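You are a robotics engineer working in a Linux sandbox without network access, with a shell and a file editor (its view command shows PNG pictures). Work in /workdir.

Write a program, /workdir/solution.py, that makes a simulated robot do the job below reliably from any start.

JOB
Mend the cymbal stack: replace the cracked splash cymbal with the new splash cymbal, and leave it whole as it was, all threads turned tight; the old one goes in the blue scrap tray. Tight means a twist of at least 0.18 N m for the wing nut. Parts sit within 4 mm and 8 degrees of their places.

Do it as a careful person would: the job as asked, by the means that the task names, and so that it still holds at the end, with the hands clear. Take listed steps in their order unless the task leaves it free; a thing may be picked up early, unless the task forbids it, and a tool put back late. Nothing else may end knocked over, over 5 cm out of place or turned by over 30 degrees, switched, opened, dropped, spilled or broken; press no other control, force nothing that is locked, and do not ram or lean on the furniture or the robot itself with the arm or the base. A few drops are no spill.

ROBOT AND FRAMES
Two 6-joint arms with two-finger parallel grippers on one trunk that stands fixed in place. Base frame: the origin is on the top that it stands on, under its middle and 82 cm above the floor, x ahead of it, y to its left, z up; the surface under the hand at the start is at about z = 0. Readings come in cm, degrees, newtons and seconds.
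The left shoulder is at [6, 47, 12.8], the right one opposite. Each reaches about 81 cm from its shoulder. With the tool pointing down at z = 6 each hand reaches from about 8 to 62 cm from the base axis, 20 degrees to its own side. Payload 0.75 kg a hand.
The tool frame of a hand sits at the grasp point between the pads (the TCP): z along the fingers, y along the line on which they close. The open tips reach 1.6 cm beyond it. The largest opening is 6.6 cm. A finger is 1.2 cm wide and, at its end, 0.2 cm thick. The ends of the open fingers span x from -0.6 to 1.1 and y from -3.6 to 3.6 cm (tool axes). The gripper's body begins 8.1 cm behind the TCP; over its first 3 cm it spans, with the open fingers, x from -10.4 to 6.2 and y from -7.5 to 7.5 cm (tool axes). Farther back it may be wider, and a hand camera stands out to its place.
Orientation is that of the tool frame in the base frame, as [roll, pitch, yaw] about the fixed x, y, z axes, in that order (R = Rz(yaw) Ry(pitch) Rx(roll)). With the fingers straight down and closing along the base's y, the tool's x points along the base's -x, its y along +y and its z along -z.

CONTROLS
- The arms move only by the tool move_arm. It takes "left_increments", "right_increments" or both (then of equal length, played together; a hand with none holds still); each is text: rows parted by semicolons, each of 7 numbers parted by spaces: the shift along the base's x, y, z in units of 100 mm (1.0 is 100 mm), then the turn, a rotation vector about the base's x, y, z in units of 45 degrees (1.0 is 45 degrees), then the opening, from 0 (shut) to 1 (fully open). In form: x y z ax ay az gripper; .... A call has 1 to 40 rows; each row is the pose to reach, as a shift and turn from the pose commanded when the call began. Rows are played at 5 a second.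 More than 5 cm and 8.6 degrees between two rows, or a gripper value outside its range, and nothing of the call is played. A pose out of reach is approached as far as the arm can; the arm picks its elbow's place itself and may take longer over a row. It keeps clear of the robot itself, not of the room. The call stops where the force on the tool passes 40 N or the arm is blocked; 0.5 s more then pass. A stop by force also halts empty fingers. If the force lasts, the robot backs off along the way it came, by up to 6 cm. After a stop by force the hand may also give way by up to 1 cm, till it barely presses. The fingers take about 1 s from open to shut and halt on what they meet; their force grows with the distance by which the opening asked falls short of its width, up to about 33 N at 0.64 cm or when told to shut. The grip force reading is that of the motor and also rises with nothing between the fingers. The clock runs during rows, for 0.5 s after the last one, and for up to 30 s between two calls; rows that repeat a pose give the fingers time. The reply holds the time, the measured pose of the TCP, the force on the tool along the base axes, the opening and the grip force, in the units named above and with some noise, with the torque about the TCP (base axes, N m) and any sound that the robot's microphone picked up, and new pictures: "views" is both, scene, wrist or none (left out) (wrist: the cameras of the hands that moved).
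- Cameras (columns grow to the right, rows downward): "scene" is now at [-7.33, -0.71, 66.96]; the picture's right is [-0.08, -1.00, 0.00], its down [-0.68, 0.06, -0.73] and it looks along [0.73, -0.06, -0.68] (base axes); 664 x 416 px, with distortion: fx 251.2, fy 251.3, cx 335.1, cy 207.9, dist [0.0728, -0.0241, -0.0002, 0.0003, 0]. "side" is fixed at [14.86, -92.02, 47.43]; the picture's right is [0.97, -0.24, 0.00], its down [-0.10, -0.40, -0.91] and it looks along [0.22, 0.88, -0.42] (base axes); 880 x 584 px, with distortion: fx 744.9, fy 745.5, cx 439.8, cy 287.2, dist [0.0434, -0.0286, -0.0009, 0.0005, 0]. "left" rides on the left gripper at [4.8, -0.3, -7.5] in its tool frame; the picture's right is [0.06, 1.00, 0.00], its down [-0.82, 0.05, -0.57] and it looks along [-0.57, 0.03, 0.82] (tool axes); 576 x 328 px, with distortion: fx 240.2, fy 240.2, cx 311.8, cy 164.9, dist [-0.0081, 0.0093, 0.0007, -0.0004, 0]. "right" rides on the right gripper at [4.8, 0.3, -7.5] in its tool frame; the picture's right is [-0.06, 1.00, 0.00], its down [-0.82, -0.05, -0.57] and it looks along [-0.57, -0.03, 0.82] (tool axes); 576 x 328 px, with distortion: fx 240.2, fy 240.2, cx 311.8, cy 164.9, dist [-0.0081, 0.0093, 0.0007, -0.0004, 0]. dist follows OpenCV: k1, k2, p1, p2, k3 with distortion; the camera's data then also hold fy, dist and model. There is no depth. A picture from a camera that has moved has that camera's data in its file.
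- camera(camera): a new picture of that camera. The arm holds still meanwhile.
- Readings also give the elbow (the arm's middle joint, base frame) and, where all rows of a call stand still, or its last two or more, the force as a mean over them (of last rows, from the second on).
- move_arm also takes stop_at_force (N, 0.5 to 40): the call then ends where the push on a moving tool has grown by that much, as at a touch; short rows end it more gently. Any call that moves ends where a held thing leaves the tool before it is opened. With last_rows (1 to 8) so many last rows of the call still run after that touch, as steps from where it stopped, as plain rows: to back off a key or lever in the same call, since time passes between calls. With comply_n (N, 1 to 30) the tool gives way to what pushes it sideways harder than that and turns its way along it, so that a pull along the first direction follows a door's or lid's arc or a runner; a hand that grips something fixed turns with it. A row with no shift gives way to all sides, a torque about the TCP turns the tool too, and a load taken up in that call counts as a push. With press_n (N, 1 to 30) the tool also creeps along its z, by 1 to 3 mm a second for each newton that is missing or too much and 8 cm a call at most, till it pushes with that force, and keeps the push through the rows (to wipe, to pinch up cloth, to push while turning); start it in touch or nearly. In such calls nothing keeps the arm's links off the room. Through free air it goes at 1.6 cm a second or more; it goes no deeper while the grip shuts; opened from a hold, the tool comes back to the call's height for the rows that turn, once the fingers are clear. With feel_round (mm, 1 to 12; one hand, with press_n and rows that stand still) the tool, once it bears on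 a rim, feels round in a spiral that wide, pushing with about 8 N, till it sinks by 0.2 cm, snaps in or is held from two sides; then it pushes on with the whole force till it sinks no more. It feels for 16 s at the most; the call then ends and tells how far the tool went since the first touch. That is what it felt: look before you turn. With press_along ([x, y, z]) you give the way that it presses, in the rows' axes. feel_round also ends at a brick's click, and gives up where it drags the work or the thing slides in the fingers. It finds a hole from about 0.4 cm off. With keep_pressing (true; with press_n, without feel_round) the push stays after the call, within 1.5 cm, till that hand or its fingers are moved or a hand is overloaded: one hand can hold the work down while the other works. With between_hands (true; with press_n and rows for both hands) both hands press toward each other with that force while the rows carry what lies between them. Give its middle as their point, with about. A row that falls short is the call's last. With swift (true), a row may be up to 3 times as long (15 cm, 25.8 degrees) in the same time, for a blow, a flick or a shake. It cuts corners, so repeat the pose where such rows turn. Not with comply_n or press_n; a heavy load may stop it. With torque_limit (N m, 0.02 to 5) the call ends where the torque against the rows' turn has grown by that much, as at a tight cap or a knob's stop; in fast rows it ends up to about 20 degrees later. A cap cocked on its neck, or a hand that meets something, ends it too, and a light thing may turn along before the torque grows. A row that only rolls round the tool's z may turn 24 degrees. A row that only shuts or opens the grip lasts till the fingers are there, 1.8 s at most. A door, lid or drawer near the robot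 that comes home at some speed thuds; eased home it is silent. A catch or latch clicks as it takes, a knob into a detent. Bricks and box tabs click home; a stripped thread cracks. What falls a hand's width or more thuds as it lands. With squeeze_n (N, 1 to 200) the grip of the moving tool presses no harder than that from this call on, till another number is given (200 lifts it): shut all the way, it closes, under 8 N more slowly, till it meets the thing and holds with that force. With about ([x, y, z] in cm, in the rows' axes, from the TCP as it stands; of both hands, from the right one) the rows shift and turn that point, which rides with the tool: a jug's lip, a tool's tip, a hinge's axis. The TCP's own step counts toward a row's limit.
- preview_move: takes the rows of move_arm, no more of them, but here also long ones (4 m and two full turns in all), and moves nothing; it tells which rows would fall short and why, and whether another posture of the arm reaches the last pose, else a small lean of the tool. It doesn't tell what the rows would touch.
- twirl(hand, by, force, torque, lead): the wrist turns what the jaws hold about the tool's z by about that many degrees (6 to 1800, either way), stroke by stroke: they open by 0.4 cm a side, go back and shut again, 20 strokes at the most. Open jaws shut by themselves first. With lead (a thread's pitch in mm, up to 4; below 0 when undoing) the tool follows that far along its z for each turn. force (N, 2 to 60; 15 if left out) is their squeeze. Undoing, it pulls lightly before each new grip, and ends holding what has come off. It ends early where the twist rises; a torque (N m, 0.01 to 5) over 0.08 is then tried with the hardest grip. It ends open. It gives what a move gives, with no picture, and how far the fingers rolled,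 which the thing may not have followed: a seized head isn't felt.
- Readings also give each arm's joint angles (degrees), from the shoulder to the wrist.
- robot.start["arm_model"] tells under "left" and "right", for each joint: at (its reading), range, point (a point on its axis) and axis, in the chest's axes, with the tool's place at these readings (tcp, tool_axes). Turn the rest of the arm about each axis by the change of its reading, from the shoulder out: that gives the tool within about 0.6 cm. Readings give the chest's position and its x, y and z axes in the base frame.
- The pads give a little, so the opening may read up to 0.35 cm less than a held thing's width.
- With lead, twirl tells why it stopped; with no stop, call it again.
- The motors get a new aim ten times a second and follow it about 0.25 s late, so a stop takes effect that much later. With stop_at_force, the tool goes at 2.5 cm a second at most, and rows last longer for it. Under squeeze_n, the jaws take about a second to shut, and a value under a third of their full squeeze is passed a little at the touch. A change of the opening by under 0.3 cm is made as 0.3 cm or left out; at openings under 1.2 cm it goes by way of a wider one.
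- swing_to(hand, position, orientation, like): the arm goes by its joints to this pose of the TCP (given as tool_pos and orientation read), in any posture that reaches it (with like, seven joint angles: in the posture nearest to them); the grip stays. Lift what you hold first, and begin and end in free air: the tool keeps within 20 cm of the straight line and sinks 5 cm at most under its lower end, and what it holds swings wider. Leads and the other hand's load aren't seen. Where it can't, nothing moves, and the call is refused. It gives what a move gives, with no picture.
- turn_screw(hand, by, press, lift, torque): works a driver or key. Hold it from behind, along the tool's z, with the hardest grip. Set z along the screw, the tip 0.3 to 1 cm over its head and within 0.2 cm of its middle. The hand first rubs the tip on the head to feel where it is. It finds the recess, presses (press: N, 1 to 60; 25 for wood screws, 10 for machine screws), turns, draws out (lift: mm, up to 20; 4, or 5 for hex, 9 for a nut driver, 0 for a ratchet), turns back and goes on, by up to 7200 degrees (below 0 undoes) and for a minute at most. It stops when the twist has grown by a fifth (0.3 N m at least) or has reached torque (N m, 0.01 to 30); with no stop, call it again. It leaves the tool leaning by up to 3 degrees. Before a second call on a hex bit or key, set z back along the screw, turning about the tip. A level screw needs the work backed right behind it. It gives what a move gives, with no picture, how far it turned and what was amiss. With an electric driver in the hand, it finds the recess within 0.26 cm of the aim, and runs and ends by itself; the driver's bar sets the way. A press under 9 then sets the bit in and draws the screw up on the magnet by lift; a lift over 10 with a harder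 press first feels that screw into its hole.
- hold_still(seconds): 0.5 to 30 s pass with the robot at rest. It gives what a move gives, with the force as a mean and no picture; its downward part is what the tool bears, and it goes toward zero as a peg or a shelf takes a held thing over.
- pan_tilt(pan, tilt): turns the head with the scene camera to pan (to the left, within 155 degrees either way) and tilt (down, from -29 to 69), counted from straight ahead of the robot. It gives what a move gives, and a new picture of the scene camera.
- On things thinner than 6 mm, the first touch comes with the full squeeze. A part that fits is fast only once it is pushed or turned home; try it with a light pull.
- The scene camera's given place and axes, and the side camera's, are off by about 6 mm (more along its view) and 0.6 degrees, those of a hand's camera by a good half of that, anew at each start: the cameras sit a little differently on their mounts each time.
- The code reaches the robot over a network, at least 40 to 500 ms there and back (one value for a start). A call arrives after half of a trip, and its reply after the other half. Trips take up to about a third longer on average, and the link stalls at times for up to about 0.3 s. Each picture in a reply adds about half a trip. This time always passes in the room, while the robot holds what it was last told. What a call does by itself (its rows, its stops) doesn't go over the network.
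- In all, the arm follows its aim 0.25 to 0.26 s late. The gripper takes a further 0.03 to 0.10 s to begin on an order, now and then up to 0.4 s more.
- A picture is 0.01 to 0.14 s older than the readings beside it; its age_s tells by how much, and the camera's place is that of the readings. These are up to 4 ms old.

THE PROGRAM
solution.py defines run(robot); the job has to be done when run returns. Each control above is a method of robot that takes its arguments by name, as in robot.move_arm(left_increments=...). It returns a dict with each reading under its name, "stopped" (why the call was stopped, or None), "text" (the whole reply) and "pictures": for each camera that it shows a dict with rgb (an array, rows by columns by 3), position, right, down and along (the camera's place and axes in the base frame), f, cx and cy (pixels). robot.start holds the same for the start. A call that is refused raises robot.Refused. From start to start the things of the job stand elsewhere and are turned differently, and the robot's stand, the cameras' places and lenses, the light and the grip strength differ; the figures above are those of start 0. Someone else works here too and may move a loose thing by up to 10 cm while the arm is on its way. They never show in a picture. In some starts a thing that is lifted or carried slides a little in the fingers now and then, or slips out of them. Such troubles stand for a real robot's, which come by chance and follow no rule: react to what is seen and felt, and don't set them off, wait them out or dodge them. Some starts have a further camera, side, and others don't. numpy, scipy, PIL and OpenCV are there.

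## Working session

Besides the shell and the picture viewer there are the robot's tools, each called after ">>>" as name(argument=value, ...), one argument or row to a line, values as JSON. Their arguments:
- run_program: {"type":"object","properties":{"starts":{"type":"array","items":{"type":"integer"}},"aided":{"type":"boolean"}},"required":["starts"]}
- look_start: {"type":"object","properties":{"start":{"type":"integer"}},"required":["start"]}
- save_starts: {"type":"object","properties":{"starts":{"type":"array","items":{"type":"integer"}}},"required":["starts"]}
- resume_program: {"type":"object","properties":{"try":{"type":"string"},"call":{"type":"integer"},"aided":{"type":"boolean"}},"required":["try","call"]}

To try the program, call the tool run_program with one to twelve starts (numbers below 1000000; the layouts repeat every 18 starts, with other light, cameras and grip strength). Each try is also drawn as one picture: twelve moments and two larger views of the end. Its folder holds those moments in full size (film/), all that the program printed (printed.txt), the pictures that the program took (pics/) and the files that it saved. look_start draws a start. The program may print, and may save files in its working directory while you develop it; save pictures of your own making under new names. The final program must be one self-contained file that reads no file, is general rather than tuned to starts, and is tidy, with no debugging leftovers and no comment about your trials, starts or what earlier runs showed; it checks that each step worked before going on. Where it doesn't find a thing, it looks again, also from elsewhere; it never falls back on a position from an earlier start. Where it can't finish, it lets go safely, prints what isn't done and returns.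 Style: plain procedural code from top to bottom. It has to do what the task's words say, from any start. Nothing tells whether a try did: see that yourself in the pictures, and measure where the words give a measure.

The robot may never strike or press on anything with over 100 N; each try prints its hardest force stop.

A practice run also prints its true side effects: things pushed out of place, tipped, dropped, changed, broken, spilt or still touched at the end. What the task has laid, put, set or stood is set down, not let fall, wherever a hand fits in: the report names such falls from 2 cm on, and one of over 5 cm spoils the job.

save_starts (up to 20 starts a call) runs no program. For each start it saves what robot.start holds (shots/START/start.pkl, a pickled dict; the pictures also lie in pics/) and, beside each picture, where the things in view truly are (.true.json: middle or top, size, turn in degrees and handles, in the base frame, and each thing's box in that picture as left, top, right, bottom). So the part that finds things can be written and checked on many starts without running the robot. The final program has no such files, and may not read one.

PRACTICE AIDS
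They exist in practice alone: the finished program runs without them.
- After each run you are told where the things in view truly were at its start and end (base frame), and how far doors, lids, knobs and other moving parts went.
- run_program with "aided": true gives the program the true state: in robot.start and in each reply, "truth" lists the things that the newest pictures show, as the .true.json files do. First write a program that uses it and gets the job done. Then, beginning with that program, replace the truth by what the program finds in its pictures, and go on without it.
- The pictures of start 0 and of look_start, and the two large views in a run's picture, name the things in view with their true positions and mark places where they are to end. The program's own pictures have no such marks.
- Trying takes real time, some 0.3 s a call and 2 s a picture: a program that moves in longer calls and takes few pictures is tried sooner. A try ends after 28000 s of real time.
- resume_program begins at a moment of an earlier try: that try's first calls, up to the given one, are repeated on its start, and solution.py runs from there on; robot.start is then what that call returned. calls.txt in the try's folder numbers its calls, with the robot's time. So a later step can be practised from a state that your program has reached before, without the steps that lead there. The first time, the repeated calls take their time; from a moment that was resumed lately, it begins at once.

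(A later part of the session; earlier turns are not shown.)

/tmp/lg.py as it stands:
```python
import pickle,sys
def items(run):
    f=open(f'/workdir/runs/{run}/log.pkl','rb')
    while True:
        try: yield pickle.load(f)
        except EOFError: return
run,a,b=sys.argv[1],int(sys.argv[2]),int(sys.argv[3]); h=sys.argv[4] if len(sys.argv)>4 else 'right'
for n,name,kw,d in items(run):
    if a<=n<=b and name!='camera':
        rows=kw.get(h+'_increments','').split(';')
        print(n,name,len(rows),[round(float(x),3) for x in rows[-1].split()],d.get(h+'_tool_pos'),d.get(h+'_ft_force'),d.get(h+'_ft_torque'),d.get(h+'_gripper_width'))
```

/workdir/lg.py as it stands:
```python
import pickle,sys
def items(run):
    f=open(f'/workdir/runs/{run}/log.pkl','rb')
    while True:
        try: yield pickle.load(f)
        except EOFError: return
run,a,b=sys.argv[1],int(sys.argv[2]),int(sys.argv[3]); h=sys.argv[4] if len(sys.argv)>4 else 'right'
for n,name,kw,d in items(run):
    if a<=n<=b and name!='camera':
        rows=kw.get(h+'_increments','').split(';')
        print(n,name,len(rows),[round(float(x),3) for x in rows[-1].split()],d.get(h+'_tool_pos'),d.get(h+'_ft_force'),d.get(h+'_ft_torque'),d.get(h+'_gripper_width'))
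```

```bash
cd /workdir && ./tr 054 "turn|settle|WHERE" 170 | tail -48; python lg.py 054_start0 745 782 | cut -c1-170 | awk 'NR%2'
```

```text
624 t1248 turn -179.80 11.48 [ 0.23 -0.36 13.58] 5.07 [-0.39, 0.22, -0.04] None
629 t1259 turn -180.10 11.54 [ 0.21 -0.34 13.67] 5.07 [-0.54, 0.47, -0.02] None
635 t1272 turn -180.90 11.60 [ 0.25 -0.34 13.75] 5.07 [-0.5, 0.47, -0.04] None
640 t1283 turn -179.90 11.66 [ 0.26 -0.33 13.75] 5.07 [-0.38, 0.43, -0.05] None
647 t1297 turn -181.00 11.73 [ 0.21 -0.27 13.75] 5.07 [-0.47, 0.53, -0.04] None
653 t1310 turn -180.20 11.79 [ 0.16 -0.19 13.71] 5.07 [0.19, -0.06, -0.04] None
658 t1316 turn 39.80 11.78 [ 0.2  -0.1  14.91] 5.07 [0.0, 0.05, 0.02] None
664 t1321 WHERE after z 11.760 nut 6.00 [38.5, -10.1, 13.1] d -2 bell [38.4, -10.2, 10.0] [9.1, 11.0] -156.00 0 stand [38.5, -10.1, 6.9] -93.00
668 t1328 turn 139.30 11.71 [ 0.2  -0.24 13.7 ] 5.11 [-0.37, 0.18, 0.03] None
673 t1338 turn 179.50 11.65 [ 0.23 -0.25 13.85] 5.11 [-0.13, 0.01, 0.07] None
678 t1349 turn 179.70 11.59 [ 0.3  -0.39 13.63] 5.07 [0.42, -0.45, 0.05] None
685 t1363 turn 180.00 11.52 [ 0.37 -0.47 13.64] 5.07 [0.46, -0.32, 0.05] None
690 t1373 turn 179.50 11.46 [ 0.31 -0.39 13.67] 5.11 [0.51, -0.39, 0.06] None
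695 t1383 turn 179.10 11.40 [ 0.35 -0.47 13.66] 5.07 [0.54, -0.41, 0.11] None
700 t1394 turn 179.00 11.34 [ 0.31 -0.43 13.66] 5.07 [0.25, -0.29, 0.03] None
705 t1405 turn 179.90 11.28 [ 0.37 -0.51 13.37] 5.07 [0.45, -0.29, 0.02] None
710 t1415 turn 179.50 11.21 [ 0.38 -0.51 13.34] 5.07 [0.4, -0.18, 0.07] None
714 t1424 turn 179.10 11.15 [ 0.42 -0.57 13.32] 5.07 [0.48, -0.49, 0.09] None
719 t1433 turn 14.20 11.15 [-0.09 -0.   13.39] 5.07 [0.21, -0.11, 0.1] None
721 t1434 turn 15.39 11.14 [ 0.01 -0.   13.41] 5.07 [-0.1, 0.1, 0.05] None
723 t1436 turn 14.84 11.14 [ 0.09 -0.06 13.43] 5.07 [-0.08, 0.25, 0.05] None
725 t1438 turn 15.13 11.13 [ 0.22 -0.17 13.43] 5.07 [-0.09, 0.24, 0.08] None
727 t1439 turn 15.17 11.12 [ 0.42 -0.39 13.39] 5.07 [0.06, 0.22, 0.0] None
729 t1441 turn 14.88 11.12 [ 0.5  -0.47 13.4 ] 5.07 [0.39, 0.13, 0.03] None
731 t1442 turn 15.11 11.11 [ 0.58 -0.56 13.39] 5.07 [0.54, 0.0, 0.05] None
733 t1444 turn 14.92 11.11 [ 0.6  -0.67 13.38] 5.07 [0.58, 0.07, 0.05] None
735 t1446 turn 15.31 11.10 [ 0.62 -0.76 13.39] 5.07 [0.63, -0.03, 0.07] None
737 t1447 turn 14.77 11.10 [ 0.6  -0.83 13.41] 5.11 [0.61, -0.08, 0.08] None
739 t1449 turn 14.61 11.09 [ 0.58 -0.9  13.41] 5.11 [0.6, -0.34, 0.05] None
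741 t1451 turn 15.14 11.09 [ 0.52 -0.97 13.42] 5.11 [0.37, -0.35, 0.06] None
750 t1464 turn 14.50 11.08 [-0.04 -0.32 13.37] 5.11 [0.16, 0.07, 0.07] None
752 t1465 turn 14.85 11.08 [ 0.1  -0.32 13.37] 5.11 [-0.02, 0.18, 0.12] None
754 t1467 turn 15.00 11.07 [ 0.34 -0.56 13.36] 5.11 [0.0, 0.44, 0.06] None
756 t1468 turn 14.97 11.07 [ 0.47 -0.7  13.39] 5.07 [0.4, -0.11, 0.08] None
758 t1470 turn 15.09 11.06 [ 0.69 -0.94 13.37] 5.07 [0.38, 0.18, 0.09] None
760 t1472 turn 15.06 11.06 [ 0.87 -1.13 13.39] 5.07 [0.48, 0.16, 0.08] None
762 t1473 turn 14.85 11.05 [ 0.95 -1.29 13.39] 5.07 [0.62, 0.06, 0.01] None
764 t1475 turn 7.98 11.05 [ 1.   -1.38 13.39] 5.11 [0.52, 0.27, 0.05] None
765 t1476 turn 7.90 11.05 [ 1.03 -1.46 13.39] 5.11 [0.68, -0.08, 0.06] None
766 t1477 turn 8.10 11.04 [ 1.03 -1.5  13.39] 5.11 [0.62, 0.13, 0.12] None
767 t1478 turn 2.90 11.04 [ 1.01 -1.54 13.4 ] 5.11 [0.61, -0.18, 0.08] None
768 t1480 turn 7.80 11.04 [ 1.   -1.59 13.4 ] 5.11 [0.6, -0.08, 0.1] None
769 t1481 turn 8.20 11.04 [ 0.99 -1.64 13.41] 5.11 [0.35, 0.02, 0.08] None
770 t1482 turn 7.70 11.03 [ 0.96 -1.68 13.41] 5.11 [0.28, -0.08, 0.11] None
771 t1483 turn 8.10 11.03 [ 0.92 -1.72 13.42] 5.11 [0.36, -0.19, 0.1] None
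772 t1484 turn 8.20 11.03 [ 0.91 -1.77 13.46] 5.11 [0.27, -0.15, 0.12] None
773 t1486 turn 3.00 11.03 [ 0.85 -1.76 13.46] 5.11 [0.37, -0.17, 0.08] None
774 t1487 turn 8.10 11.03 [ 0.78 -1.74 13.48] 5.11 [0.27, -0.13, 0.1] None
745 move_arm 4 [0.007, -0.008, -0.038, 0.001, 0.0, 0.007, 1.0] [38.63, -11.09, 13.51] [4.5, 4.7, 0.8] [-0.11, 0.15, -0.01] 6.59
747 move_arm 4 [0.009, 0.003, -0.0, 0.004, -0.003, -0.012, 1.0] [38.81, -10.97, 13.49] [3.5, 4.1, 0.8] [-0.08, 0.17, 0.0] 6.59
749 move_arm 3 [-0.032, -0.021, 0.036, -0.02, 0.015, -0.0, 0.0] [38.55, -11.29, 13.51] [-4.0, -4.7, -11.3] [0.48, -0.35, 0.01] 5.11
752 move_arm 4 [0.0, 0.0, -0.0, -0.014, -0.016, -0.333, 0.0] [38.87, -11.33, 13.51] [4.2, 2.5, -5.3] [-0.02, 0.18, 0.12] 5.11
756 move_arm 4 [0.0, 0.0, -0.0, -0.014, -0.016, -0.333, 0.0] [39.21, -11.72, 13.55] [0.9, -3.0, -10.1] [0.4, -0.11, 0.08] 5.07
760 move_arm 4 [0.0, -0.0, -0.0, -0.014, -0.016, -0.333, 0.0] [39.61, -12.13, 13.55] [2.9, -2.5, -6.5] [0.48, 0.16, 0.08] 5.07
764 move_arm 3 [0.0, -0.0, 0.0, -0.007, -0.009, -0.177, 0.0] [39.74, -12.38, 13.55] [6.6, -1.4, -3.5] [0.52, 0.27, 0.05] 5.11
766 move_arm 3 [0.0, -0.0, 0.0, -0.007, -0.009, -0.177, 0.0] [39.75, -12.5, 13.56] [7.5, 0.5, -0.1] [0.62, 0.13, 0.12] 5.11
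768 move_arm 3 [0.0, -0.0, 0.0, -0.007, -0.009, -0.177, 0.0] [39.74, -12.58, 13.58] [2.7, -3.7, -1.8] [0.6, -0.08, 0.1] 5.11
770 move_arm 3 [0.0, -0.0, 0.0, -0.007, -0.009, -0.177, 0.0] [39.68, -12.67, 13.59] [3.2, -3.7, 0.4] [0.28, -0.08, 0.11] 5.11
772 move_arm 3 [-0.0, -0.0, 0.0, -0.007, -0.009, -0.177, 0.0] [39.63, -12.76, 13.65] [-0.2, -6.7, -0.1] [0.27, -0.15, 0.12] 5.11
774 move_arm 3 [-0.0, -0.0, 0.0, -0.007, -0.009, -0.177, 0.0] [39.51, -12.74, 13.67] [-2.1, -8.7, -0.8] [0.27, -0.13, 0.1] 5.11
776 move_arm 10 [-0.003, 0.001, 0.0, 0.162, 0.19, 3.953, 1.0] [38.56, -11.28, 13.73] [4.9, 5.4, 1.5] [-0.06, 0.12, 0.0] 6.59
778 move_arm 4 [0.007, 0.008, -0.02, 0.006, -0.005, 0.006, 1.0] [38.64, -11.09, 13.22] [1.9, 2.9, 0.6] [-0.14, 0.04, -0.05] 6.59
780 move_arm 2 [0.0, 0.0, 0.0, 0.0, -0.0, -0.0, 0.0] [36.63, -9.38, 13.2] [-3.4, 5.9, -1.0] [-0.16, 0.12, -0.04] 0.0
782 move_arm 9 [-0.017, -0.005, 0.501, -0.003, 0.0, -0.005, 1.0] [38.67, -11.08, 17.76] [-1.8, -2.0, -4.0] [0.17, -0.08, 0.03] 6.59
```

```bash
cd /workdir && ls && wc -l src/*.py
```

```text
__pycache__
build.py
dev.py
devtrace.py
empty.py
f1.py
f2.py
f3.py
f4.py
job.py
kin.py
lg.py
mk
mx
old
ov.py
pics
plot.py
runs
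shots
solution.py
src
start0
tools_montage.py
tr
v
vis.py
x1.py
x10.py
x11.py
x12.py
x13.py
x14.py
x15.py
x16.py
x2.py
x3.py
x4.py
x5.py
x6.py
x7.py
x8.py
x9.py
xb.py
xs.py
xt.py
xt_old.py
  128 src/a_head.py
  228 src/b_arm.py
  147 src/c_room.py
  261 src/d_see.py
   88 src/d_see_parts.py
  129 src/e_learn.py
  144 src/f_find.py
  405 src/g_handle.py
  127 src/h_nut.py
  136 src/z_run.py
 1793 total
```

```bash
cd /workdir && cat src/a_head.py src/b_arm.py
```

```text
"""Mend the cymbal stack.

The stack is taken apart from the top (wing nut, bell cymbal, red felt, cracked splash), the
cracked splash is laid in the scrap tray, and the stack is built up again with the new splash.

Lengths are in cm and angles in degrees. A pose is a 4 x 4 matrix in the base frame. The joints
read a few degrees wrong, so each arm first learns its errors by looking at the cymbals.
"""
from itertools import product
from types import SimpleNamespace

import cv2
import numpy as np
from scipy.spatial import ConvexHull
from scipy.spatial.transform import Rotation

UP = np.array([0.0, 0.0, 1.0])
HANDS = ("left", "right")

# The parts. Places on the board are counted from the foot of the stand's rod, with x away from
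# the robot; heights of a part are counted from its lowest point.
MAT_MIDDLE, MAT_SIZE, MAT_TOP = (-2.5, -0.5), (27.6, 73.7), 0.8
TRAY_MIDDLE, TRAY_WIDTH, TRAY_FLOOR, TRAY_TOP = (-2.5, -25.0), 23.4, 1.2, 3.5
NEW_PEG, SPARE_PEG = (1.0, 26.0), (-12.5, 13.0)
ROD_TOP = 13.0
NEW_RIM, SPLASH_RIM, FELT_SEAT, BELL_RIM, NUT_SEAT = 4.24, 6.15, 8.4, 9.13, 11.0
SPLASH = SimpleNamespace(radius=10.0, height=2.2, slope=10.0)
BELL = SimpleNamespace(radius=7.0, height=1.85, slope=12.0)
THREAD_PITCH, THREAD_LENGTH = 0.125, 0.76
# The wrist's reading (N m) at which the nut counts as firm: 0.18, the wrist's friction and a margin.
FIRM = 0.3


class Unfinished(Exception):
    """The job cannot go on."""


class Missed(Exception):
    """A step did not work and can be tried again."""


# ---------------------------------------------------------------------------------- geometry

def unit(v):
    return np.asarray(v, float) / (np.linalg.norm(v) + 1e-12)


def cross(a, b):
    return np.array([a[1] * b[2] - a[2] * b[1], a[2] * b[0] - a[0] * b[2], a[0] * b[1] - a[1] * b[0]])


def rotation(vector):
    return cv2.Rodrigues(np.radians(np.asarray(vector, float)))[0]


def rotation_vector(matrix):
    return Rotation.from_matrix(matrix[:3, :3]).as_rotvec(degrees=True)


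def pose_of(place=(0, 0, 0), axes=np.eye(3)):
    pose = np.eye(4)
    pose[:3, :3], pose[:3, 3] = axes, place
    return pose


def inverse(pose):
    return pose_of(-pose[:3, 3] @ pose[:3, :3], pose[:3, :3].T)


def carry(pose, points):
    return np.asarray(points, float) @ pose[:3, :3].T + pose[:3, 3]


def shifted(pose, shift):
    return pose_of(pose[:3, 3] + shift, pose[:3, :3])


def turning(vector, pivot=(0, 0, 0)):
    axes = rotation(vector)
    return pose_of(pivot - axes @ np.asarray(pivot, float), axes)


def nudge(change, pivot):
    """The motion that turns by change[3:] about the pivot and shifts by change[:3]."""
    return shifted(turning(change[3:], pivot), change[:3])


def change_of(motion, pivot):
    return np.r_[carry(motion, pivot) - pivot, rotation_vector(motion)]


def difference(goal, pose):
    return np.r_[goal[:3, 3] - pose[:3, 3], rotation_vector(goal[:3, :3] @ pose[:3, :3].T)]


def between(first, last, share):
    return nudge(difference(last, first) * share, first[:3, 3]) @ first


def axes_from(z, x):
    z = unit(z)
    x = unit(x - z * np.dot(x, z))
    return np.column_stack([x, cross(z, x), z])


def heading(azimuth):
    return np.array([np.cos(np.radians(azimuth)), np.sin(np.radians(azimuth)), 0.0])


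def azimuth_of(v):
    return np.degrees(np.arctan2(v[1], v[0]))


def angle_between(a, b):
    return np.degrees(np.arctan2(np.linalg.norm(cross(a, b)), np.dot(a, b)))


def angle_about(axis, a, b):
    return np.degrees(np.arctan2(axis @ cross(a, b), a @ b - (a @ axis) * (b @ axis)))


def tool_axes(azimuth, pitch, roll):
    """Fingers toward the azimuth, pitched down; the camera is below at roll 0 and left at 90."""
    z = heading(azimuth) * np.cos(np.radians(pitch)) - UP * np.sin(np.radians(pitch))
    left = heading(azimuth + 90)
    return axes_from(z, cross(left, z) * np.cos(np.radians(roll)) + left * np.sin(np.radians(roll)))


# -------------------------------------------------------------------------------- the arms

JOINTS = [0, 1, 3, 4, 5, 6]
# Half the band within which friction keeps each joint from following its command.
PLAY = np.array([0.12, 0.58, 0.42, 0.16, 0.16, 0.18])
# How far each joint gives under the weight of a level upper arm, forearm and hand.
GIVE = np.array([[0, 0.9, 0, 0, 0, 0], [0, 0.55, 0.4, 0, 0, 0], [0, 0.15, 0.08, 0.48, 0.25, 0]])
# Likely size of an arm's errors: joint zeros, its foot's shift and lean, the camera's mount.
ERROR_SIZE = np.array([1.2, 1.0, 1.0, 3.0, 2.0, 2.0, 0.7, 0.7, 0.3, 0.4, 0.4, 0.3, 0.3, 0.3, 0.35, 0.35, 0.35])


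def chain(arm, angles):
    """The tool's pose at these joint angles, with a point on each joint's axis and the axes."""
    motion, points, axes = np.eye(4), [], []
    for point, axis, angle in zip(arm.points, arm.axes, angles):
        points.append(carry(motion, point))
        axes.append(motion[:3, :3] @ axis)
        motion = motion @ turning(axis * angle, point)
    return motion @ arm.tool, np.array(points), np.array(axes)


def jacobian(arm, angles):
    tool, points, axes = chain(arm, angles)
    return np.vstack([np.radians(np.cross(axes, tool[:3, 3] - points)).T, axes.T])


def droop(arm, angles):
    tool, points, axes = chain(arm, angles)
    links = np.array([unit(points[2] - points[1]), unit(points[4] - points[2]), tool[:3, 2]])
    return (GIVE * (np.cross(UP, links) @ axes.T)).sum(axis=0)


def footing(arm, errors):
    return nudge(np.r_[errors[6:11], 0], arm.points[0])


def true_tool(arm, angles=None, errors=None):
    angles = arm.angles if angles is None else angles
    errors = arm.errors if errors is None else errors
    return footing(arm, errors) @ chain(arm, angles + errors[:6])[0]


def true_camera(arm, angles, errors):
    return true_tool(arm, angles, errors) @ nudge(errors[11:], arm.mount[:3, 3]) @ arm.mount


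def angles_for(arm, pose):
    """The joint readings at which the tool truly has this pose, or None."""
    pose = inverse(footing(arm, arm.errors)) @ pose
    shoulder, elbow, wrist = arm.points[[1, 2, 4]]
    upper, fore, hand = elbow - shoulder, wrist - elbow, arm.tool[:3, 3] - wrist
    reach = pose[:3, 3] - pose[:3, 2] * np.linalg.norm(hand) - shoulder
    bend = (reach @ reach - upper @ upper - fore @ fore) / (2 * np.linalg.norm(upper) * np.linalg.norm(fore))
    if abs(bend) > 1:
        return None
    axes, q = arm.axes, np.zeros(6)
    q[0] = angle_about(axes[0], cross(axes[1], UP), reach)
    q[2] = np.degrees(np.arccos(bend)) - angle_about(axes[2], upper, fore)
    q[1] = angle_about(axes[1], upper + rotation(axes[2] * q[2]) @ fore, rotation(-axes[0] * q[0]) @ reach)
    rest = chain(arm, q)[0][:3, :3]
    rest = arm.tool[:3, :3] @ rest.T @ pose[:3, :3] @ arm.tool[:3, :3].T
    q[4] = angle_between(hand, rest @ hand)
    q[3] = angle_about(axes[3], rotation(axes[4] * q[4]) @ hand, rest @ hand)
    q[5] = angle_about(axes[5], axes[4], rotation(-axes[4] * q[4]) @ rotation(-axes[3] * q[3]) @ rest @ axes[4])
    for _ in range(2):
        slope = jacobian(arm, q)
        q += np.linalg.solve(slope.T @ slope + 1e-4 * np.eye(6), slope.T @ difference(pose, chain(arm, q)[0]))
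    q -= arm.errors[:6]
    return q if (q > arm.limits[:, 0]).all() and (q < arm.limits[:, 1]).all() else None


def set_up_arm(start, name):
    model = start["arm_model"][name]
    chest = pose_of(start["chest position"], axes_from(start["chest axes"][2], np.array(start["chest axes"][0])))
    arm = SimpleNamespace(name=name, side=1 if name == "left" else -1, limits=np.array(model["range"])[JOINTS])
    arm.points = carry(chest, np.array(model["point"])[JOINTS])
    arm.axes = np.array([chest[:3, :3] @ unit(model["axis"][i]) for i in JOINTS])
    arm.tool = chest @ pose_of(model["tcp"], axes_from(model["tool_axes"][2], np.array(model["tool_axes"][0])))
    at = np.array(model["at"])[JOINTS]
    arm.tool, arm.points, arm.axes = chain(arm, -at)
    arm.mount = inverse(chain(arm, at)[0]) @ given_pose(start["pictures"][name])
    arm.errors, arm.spread, arm.sightings = np.zeros(len(ERROR_SIZE)), np.diag(ERROR_SIZE ** 2), []
    arm.command, arm.in_step = at, False
    arm.opening, arm.held = 1.0, None
    return arm


def take_readings(cell, reply):
    """Keeps a reply's readings; the tool's place refines the coarsely rounded joint angles."""
    cell.reply = reply
    for arm in cell.arms.values():
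        angles = np.array(reply[arm.name + "_joint angles"])[JOINTS]
        slope = jacobian(arm, angles)[:3]
        miss = reply[arm.name + "_tool_pos"] - chain(arm, angles)[0][:3, 3]
        arm.angles = angles + slope.T @ np.linalg.solve(slope @ slope.T + 0.1 * np.eye(3), miss)
        arm.width = reply[arm.name + "_gripper_width"]
        arm.force = np.array(reply[arm.name + "_ft_force"])  #dev
        if arm.held and arm.width < arm.held.gripped_width / 2:
            trace("LOST", arm.held.name, arm.width, carry(true_tool(arm), arm.held.in_hand[:3, 3]))  #dev
            let_go(arm, None)
    return reply


def let_go(arm, pose):
    """Notes that the hand's part now rests at this pose, or somewhere unknown."""
    arm.held.pose, arm.held.last_place = pose, carry(true_tool(arm), arm.held.in_hand[:3, 3])
    arm.held = None


def send_rows(cell, arm, commands, openings, **options):
    """Plays commanded joint angles as rows. Returns why the call was stopped, or None."""
    first, openings = chain(arm, arm.command)[0], np.broadcast_to(openings, len(commands))
    rows, turn = [], np.zeros(3)
    for angles, opening in zip(commands, openings):
        change = difference(chain(arm, angles)[0], first)
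        turn = min(change[3:], change[3:] - 360 * unit(change[3:]), key=lambda v: np.linalg.norm(v - turn))
        rows.append(np.r_[change[:3] / 10, turn / 45, opening])
    text = "; ".join(" ".join(f"{value:.5f}" for value in row) for row in rows)
    part = arm.held
    reply = take_readings(cell, cell.robot.move_arm(views="none", **{arm.name + "_increments": text}, **options))
    arm.command, arm.opening = commands[-1], openings[-1]
    if reply["stopped"] or np.abs(arm.command - arm.angles).max() > 6:
        arm.command, arm.in_step = arm.angles - droop(arm, arm.angles), False
    if part and not arm.held:
        raise Missed(f"the {part.name} slipped out of the fingers")
    return reply["stopped"]


def get_in_step(cell, arm):
    """Rows count from the commanded pose, which is unknown after a stop: this sets it anew."""
    position, orientation, angles = (cell.reply[f"{arm.name}_{key}"] for key in ("tool_pos", "orientation", "joint angles"))
    arm.command, arm.in_step = arm.angles, True
    take_readings(cell, cell.robot.swing_to(hand=arm.name, position=position, orientation=orientation, like=angles))


def play(cell, arm, path, opening=None):
    """Leads the joints through a list of angles, each command ahead by the joint's friction band."""
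    lead = np.clip(arm.command + droop(arm, arm.angles) - arm.angles, -PLAY, PLAY)
    commands = [arm.command]
    for before, angles in zip([arm.angles] + list(path), path):
        lead = np.clip(lead + 4 * (angles - before), -PLAY, PLAY)
        commands += in_rows(arm, commands[-1], angles - droop(arm, angles) + lead, 4.5, 7.0)
    commands = commands[1:] + commands[-1:]
    while commands:
        count = 1
        while count < min(40, len(commands)) and angle_turned(arm, arm.command, commands[count]) < 110:
            count += 1
        stopped = send_rows(cell, arm, commands[:count], arm.opening if opening is None else opening)
        if stopped:
            return stopped
        commands = commands[count:]
    return None


def angle_turned(arm, first, last):
    return np.linalg.norm(difference(chain(arm, last)[0], chain(arm, first)[0])[3:])


def in_rows(arm, first, last, step=3.0, turn=6.0):
    """A straight line in joint space, cut into rows."""
    parts = 1 + int(np.abs(last - first).max() / 15)
    poses = [chain(arm, angles)[0] for angles in np.linspace(first, last, parts + 1)]
    steps = np.linalg.norm([difference(b, a).reshape(2, 3) for a, b in zip(poses, poses[1:])], axis=2)
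    return list(np.linspace(first, last, 2 + int(parts * (steps / [step, turn]).max()))[1:])


def line_of(arm, poses, step):
    """Joint angles along straight lines from the present pose through these poses."""
    path, before = [], true_tool(arm)
    for pose in poses:
        change = difference(pose, before)
        count = int(np.ceil(max(np.linalg.norm(change[:3]) / step, np.linalg.norm(change[3:]) / min(5, 4 * step), 1)))
        path += [angles_for(arm, between(before, pose, (k + 1) / count)) for k in range(count)]
        before = pose
    if any(angles is None for angles in path) or np.abs(np.diff([arm.angles] + path, axis=0)).max() > 40:
        raise Missed(f"the {arm.name} arm cannot follow a line that the step needs")
    return path


def glide(cell, arm, *poses, step=1.0, opening=None):
    if play(cell, arm, line_of(arm, poses, step), opening):
        raise Missed(f"the {arm.name} hand met something in its way")


def settle(cell, arm, pose, within=(0.08, 0.08, 0.25), point=(0, 0, 0)):
    """Trims the joints until this point of the tool is within these distances of its place.

    The shoulder and the elbow move in jerks, so they are left alone where the others can do it.
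    """
    point, allowed = np.asarray(point, float), np.r_[within, 1.2, 1.2, 1.2]
    for attempt in range(12):
        tool = true_tool(arm)
        miss = change_of(pose @ inverse(tool), carry(tool, point)) / allowed
        if np.abs(miss).max() < 1:
            return True
        slope = jacobian(arm, arm.angles)
        slope[:3] += np.cross(np.radians(slope[3:]).T, tool[:3, :3] @ point).T
        for used in ([1, 0, 0, 1, 1, 1], [1, 0, 1, 1, 1, 1], [1, 1, 0, 1, 1, 1], [1, 1, 1, 1, 1, 1]):
            effect = slope * used / allowed[:, None]
            trim = np.linalg.solve(effect.T @ effect + 0.2 * np.eye(6), effect.T @ miss)
            if np.abs(miss - effect @ trim).max() < 0.65:
                break
        ahead = arm.command + droop(arm, arm.angles) - arm.angles
        slack = np.sign(trim) * np.maximum(0, 0.9 * PLAY - np.sign(trim) * ahead)
        change = np.where(np.abs(trim) > 0.04, slack + 0.75 * trim, 0)
        shares = np.linspace(0, 1, 4 + int(np.abs(change).max()))[1:]
        if send_rows(cell, arm, [arm.command + change * share for share in [*shares, 1]], arm.opening):
            break
    trace("settle failed", miss)  #dev
    return False


def twist_of(arm, angles=None):
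    """The last joint's angle, counted clockwise as seen from behind the hand."""
    return (arm.angles if angles is None else angles)[5] * np.sign(arm.axes[5] @ arm.tool[:3, 2])


def roll(cell, arm, angle, step=15.0, rests=1, **options):
    """Turns the last joint alone, clockwise as seen from behind the hand."""
    count = max(1, int(np.ceil(abs(angle) / (step if arm.in_step else min(step, 8)))))
    turns = np.outer(np.minimum(np.arange(count + rests) + 1, count) / count, np.eye(6)[5] * twist_of(arm, [angle] * 6))
    return send_rows(cell, arm, arm.command + turns, arm.opening, **options)


def set_fingers(cell, arm, opening, rows=2, **options):
    return send_rows(cell, arm, [arm.command] * rows, opening, **options)
```

```bash
cd /workdir && cat src/h_nut.py src/z_run.py
```

```text
# ------------------------------------------------------------------------------- turning the nut

def nut_arm(cell):
    return min(cell.arms.values(), key=lambda arm: np.linalg.norm(cell.board[:3, 3] - arm.points[0]))


def wing_grip(cell, arm, direction):
    """The upright pose on the wings' ends that leaves the last joint most travel in this direction."""
    azimuth = azimuth_of(cell.nut.pose[:3, 0])
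    place = on_board(cell, 0, 0, cell.nut.pose[2, 3] + 2.2)[:3, 3]
    for pose in (pose_of(place, tool_axes(azimuth + turn, 90, 0)) for turn in (0, 180)):
        angles = angles_for(arm, pose)
        if angles is not None and -115 <= twist_of(arm, angles) * direction < 70:
            return pose
    raise Unfinished("the wing nut is out of reach")


def see_nut_on_rod(cell, arm):
    """Brings the open hand over the nut and measures how high it is and how its wings stand."""
    nut = cell.nut
    travel(cell, arm, backed(wing_grip(cell, arm, 1), 5), 1.0)
    height = nut.pose[2, 3]
    if not see_again(cell, look(cell, arm.name), nut, 0.1, 1.0, [nut.pose] + poses_on_rod(cell, nut)):
        nut.pose = None
    if not on_rod(cell, nut):
        raise Missed("the wing nut is not seen on the rod")
    if abs(nut.pose[2, 3] - height) < 0.5:
        nut.pose[2, 3] = height


def grip_wings(cell, arm, direction):
    pose = wing_grip(cell, arm, direction)
    roll(cell, arm, twist_of(arm, angles_for(arm, pose)) - twist_of(arm), 20)
    if np.linalg.norm(true_tool(arm)[:3, 3] - pose[:3, 3]) > 0.6:
        glide(cell, arm, pose, step=0.6)
    settle(cell, arm, pose, (0.1, 0.1, 0.25))
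    set_fingers(cell, arm, 0.0, squeeze_n=cell.nut.squeeze)
    if not 4.8 < arm.width < 5.5:
        leave_nut(cell, arm)
        raise Missed("the fingers missed the nut's wings")


def turn_nut(cell, arm, angle, step=15.0, **options):
    """Turns the gripped nut, clockwise from above, and keeps track of its pose."""
    before = twist_of(arm)
    stopped = roll(cell, arm, angle, step, **options)
    turned = twist_of(arm) - before
    height = cell.nut.pose[2, 3] - THREAD_PITCH * turned / 360
    cell.nut.pose = pose_of(on_board(cell, 0, 0, height)[:3, 3], rotation(UP * azimuth_of(true_tool(arm)[:3, 0])))
    trace("turn", turned, height, carry(inverse(cell.board), true_tool(arm)[:3, 3]), arm.width, cell.reply[arm.name + "_ft_torque"], stopped)  #dev
    return stopped


def leave_nut(cell, arm):
    set_fingers(cell, arm, 1.0)
    glide(cell, arm, shifted(true_tool(arm), UP * 5), step=0.7)


def nut_is_free(cell, arm):
    """Pulls lightly at the gripped nut and lowers it again."""
    tool, command = true_tool(arm), arm.command
    glide(cell, arm, shifted(tool, UP * 0.7), step=0.2)
    rise = true_tool(arm)[2, 3] - tool[2, 3]
    trace("pull", rise)  #dev
    send_rows(cell, arm, in_rows(arm, arm.command, command, 0.25) + [command], 0.0)
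    return rise > 0.45


def unscrew_nut(cell, arm):
    see_nut_on_rod(cell, arm)
    for stroke in range(40):
        grip_wings(cell, arm, -1)
        if cell.tight:
            cell.tight = False
            turn_pressing(cell, arm, -20)
        turn_nut(cell, arm, -90 - twist_of(arm))
        if cell.nut.pose[2, 3] > NUT_SEAT + THREAD_LENGTH - 0.1 and nut_is_free(cell, arm):
            cell.nut.pose[2, 3] = NUT_SEAT + THREAD_LENGTH
            return leave_nut(cell, arm)
        set_fingers(cell, arm, 1.0)
    leave_nut(cell, arm)
    raise Missed("the wing nut does not come loose")


def twist_until_firm(cell, arm, most, step):
    """Turns the gripped nut on, by at most this angle, until it resists. Returns the twist then.

    The hand draws the nut up meanwhile: its weight on the felts would hide the nut's resistance.
    """
    glide(cell, arm, shifted(true_tool(arm), UP * 0.6), step=0.3)
    end, twist = twist_of(arm) + most, 0.0
    while twist < FIRM + 0.08 and twist_of(arm) < end:
        turn_nut(cell, arm, step if twist < 0.12 else min(step, 3), 4)
        twist = cell.reply[arm.name + "_ft_torque"][2]
        if twist > FIRM:
            end = min(end, twist_of(arm) + 5)
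    return twist


def turn_pressing(cell, arm, angle):
    glide(cell, arm, shifted(true_tool(arm), -UP * 0.8), step=0.3)
    turn_nut(cell, arm, angle, 3, torque_limit=0.45)


def tighten_nut(cell, arm):
    """Spins the nut down until it resists, presses it home, and tests that it stands firm."""
    stand_by(cell, other_arm(cell, arm))
    see_nut_on_rod(cell, arm)
    near, seated = False, False
    while not seated and cell.nut.pose[2, 3] > NUT_SEAT - 0.4:
        grip_wings(cell, arm, 1)
        if near or cell.nut.pose[2, 3] < NUT_SEAT + 0.12:
            seated = twist_until_firm(cell, arm, 85 - twist_of(arm), 12) > FIRM
        else:
            near = bool(turn_nut(cell, arm, 90 - twist_of(arm), torque_limit=0.2))
        set_fingers(cell, arm, 1.0)
    where(cell, "seated")  #dev
    if seated:
        grip_wings(cell, arm, 1)
        turn_pressing(cell, arm, 40)
        cell.tight = twist_until_firm(cell, arm, 4, 1.5) > FIRM
    leave_nut(cell, arm)
    where(cell, "left")  #dev
    if not cell.tight:
        raise Missed("the wing nut does not get tight")


# --------------------------------------------------------------------------------------- the job

def set_up(cell):
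    """Raises the hands out of the head's view, finds the board and learns the arms' errors."""
    if resumed(cell): return  #dev
    cell.arms = {name: set_up_arm(cell.robot.start, name) for name in HANDS}
    set_up_parts(cell)
    take_readings(cell, cell.robot.start)
    for arm in cell.arms.values():
        get_in_step(cell, arm)
        play(cell, arm, in_rows(arm, arm.angles, angles_for(arm, rest_pose(arm))))
    find_board(cell)
    trace("board", cell.board[:3, 3], azimuth_of(cell.board[:3, 0]), cell.head_error[:3, 3], rotation_vector(cell.head_error))  #dev
    for arm in cell.arms.values():
        learn_arm(cell, arm)
        trace("errors", arm.errors)  #dev
        stand_by(cell, arm)


def hand_for(cell, part):
    if part.is_cymbal:
        return cell.arms["right" if part is cell.cracked else "left"]
    return other_arm(cell, nut_arm(cell)) if nut_arm(cell).held else nut_arm(cell)


def take(cell, part):
    """Sees to it that a hand holds the part, with the other hand out of its way."""
    arm = holder_of(cell, part) or hand_for(cell, part)
    if arm.held not in (None, part):
        hand_over(cell, arm)
    stand_by(cell, other_arm(cell, arm))
    if not arm.held:
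        if part is cell.nut and on_rod(cell, part):
            unscrew_nut(cell, arm)
        (pick_cymbal if part.is_cymbal else pick_small)(cell, arm, part)
    return arm


def stack_of(cell):
    return sorted((part for part in cell.parts if on_rod(cell, part)), key=lambda part: part.seat)


def things_left(cell):
    """What the job still lacks, as far as the places of the parts are known."""
    left = [f"the {part.name} is not on the rod" for part in cell.order if not on_rod(cell, part)]
    left += [f"the {part.name} lies askew" for part in stack_of(cell) if part.is_cymbal and lean_of(part) > 5]
    left += ["the cracked splash is not in the scrap tray"] * (not in_tray(cell, cell.cracked))
    return left + ["the wing nut is not tight"] * (not cell.tight)


def inspect(cell):
    """With both hands clear, looks once more at the cymbals and the tray. Tells whether all is well."""
    for arm in cell.arms.values():
        stand_by(cell, arm)
    see_tray(cell)
    view = look(cell, "scene")
    for part in (cell.bell, cell.new, cell.cracked):
        if not see_again(cell, view, part, 0.3 if on_rod(cell, part) else 1.0):
            part.pose = None
    return not things_left(cell)


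def next_step(cell):
    """Does the next thing that the places of the parts call for. Tells whether the job is done."""
    lost = [part for part in cell.parts if pose_now(cell, part) is None]
    stack = stack_of(cell)
    sound = stack == cell.order[:len(stack)] and not any(part.is_cymbal and lean_of(part) > 5 for part in stack[:-1])
    due = cell.order[len(stack)] if sound and len(stack) < 4 and in_tray(cell, cell.cracked) else None
    spare = [arm for arm in cell.arms.values() if arm.held in (cell.nut, cell.felt) and arm.held is not due]
    trace("STEP", [part.name for part in stack], "lost", [part.name for part in lost], "held", [arm.held and arm.held.name for arm in cell.arms.values()])  #dev
    checkpoint(cell, "step")  #dev
    if lost:
        find_part(cell, lost[0])
    elif spare:
        park(cell, spare[0])
    elif not sound:
        take(cell, stack[-1])
    elif not in_tray(cell, cell.cracked):
        lay_in_tray(cell, take(cell, cell.cracked))
    elif stack and stack[-1].is_cymbal and lean_of(stack[-1]) > 2.5:
        nudge_level(cell, hand_for(cell, cell.felt), stack[-1])
    elif due:
        put_on_rod(cell, take(cell, due), due.seat + THREAD_LENGTH * (due is cell.nut))
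    elif not cell.tight:
        tighten_nut(cell, nut_arm(cell))
    else:
        return inspect(cell)
    return False


def attempt(cell, action, *arguments):
    """Does the action and returns what it returns, or reports what went wrong with it."""
    try:
        return action(cell, *arguments)
    except (Missed, cell.robot.Refused) as trouble:
        print(f"Setback: {trouble}.")
        trace("MISSED", trouble)  #dev
        cell.setbacks += 1
        return None


def mend(cell):
    for step in range(80):
        setbacks = cell.setbacks
        if attempt(cell, next_step):
            return
        if cell.setbacks > 15:
            break
        if cell.setbacks > setbacks:
            for arm in cell.arms.values():
                attempt(cell, back_off, arm)
    raise Unfinished("too many steps went wrong")


def put_everything_down(cell):
    for arm, again in product(cell.arms.values(), range(3)):
        attempt(cell, back_off, arm)
        if arm.held:
            attempt(cell, lay_aside if arm.held.is_cymbal else park, arm)
        attempt(cell, stand_by, arm)


def run(robot):
    robot = Logged(robot)  #dev
    cell = SimpleNamespace(robot=robot, setbacks=0)
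    try:
        set_up(cell)
    except (Unfinished, Missed, robot.Refused) as trouble:
        print(f"Nothing is done: {trouble}.")
        return
    try:
        mend(cell)
        print("Done: the new splash is on the stack, the wing nut is tight, the cracked splash is in the tray.")
    except Unfinished as trouble:
        put_everything_down(cell)
        print(f"Stopped, because {trouble}. Not done: {'; '.join(things_left(cell)) or 'the last check'}.")
```

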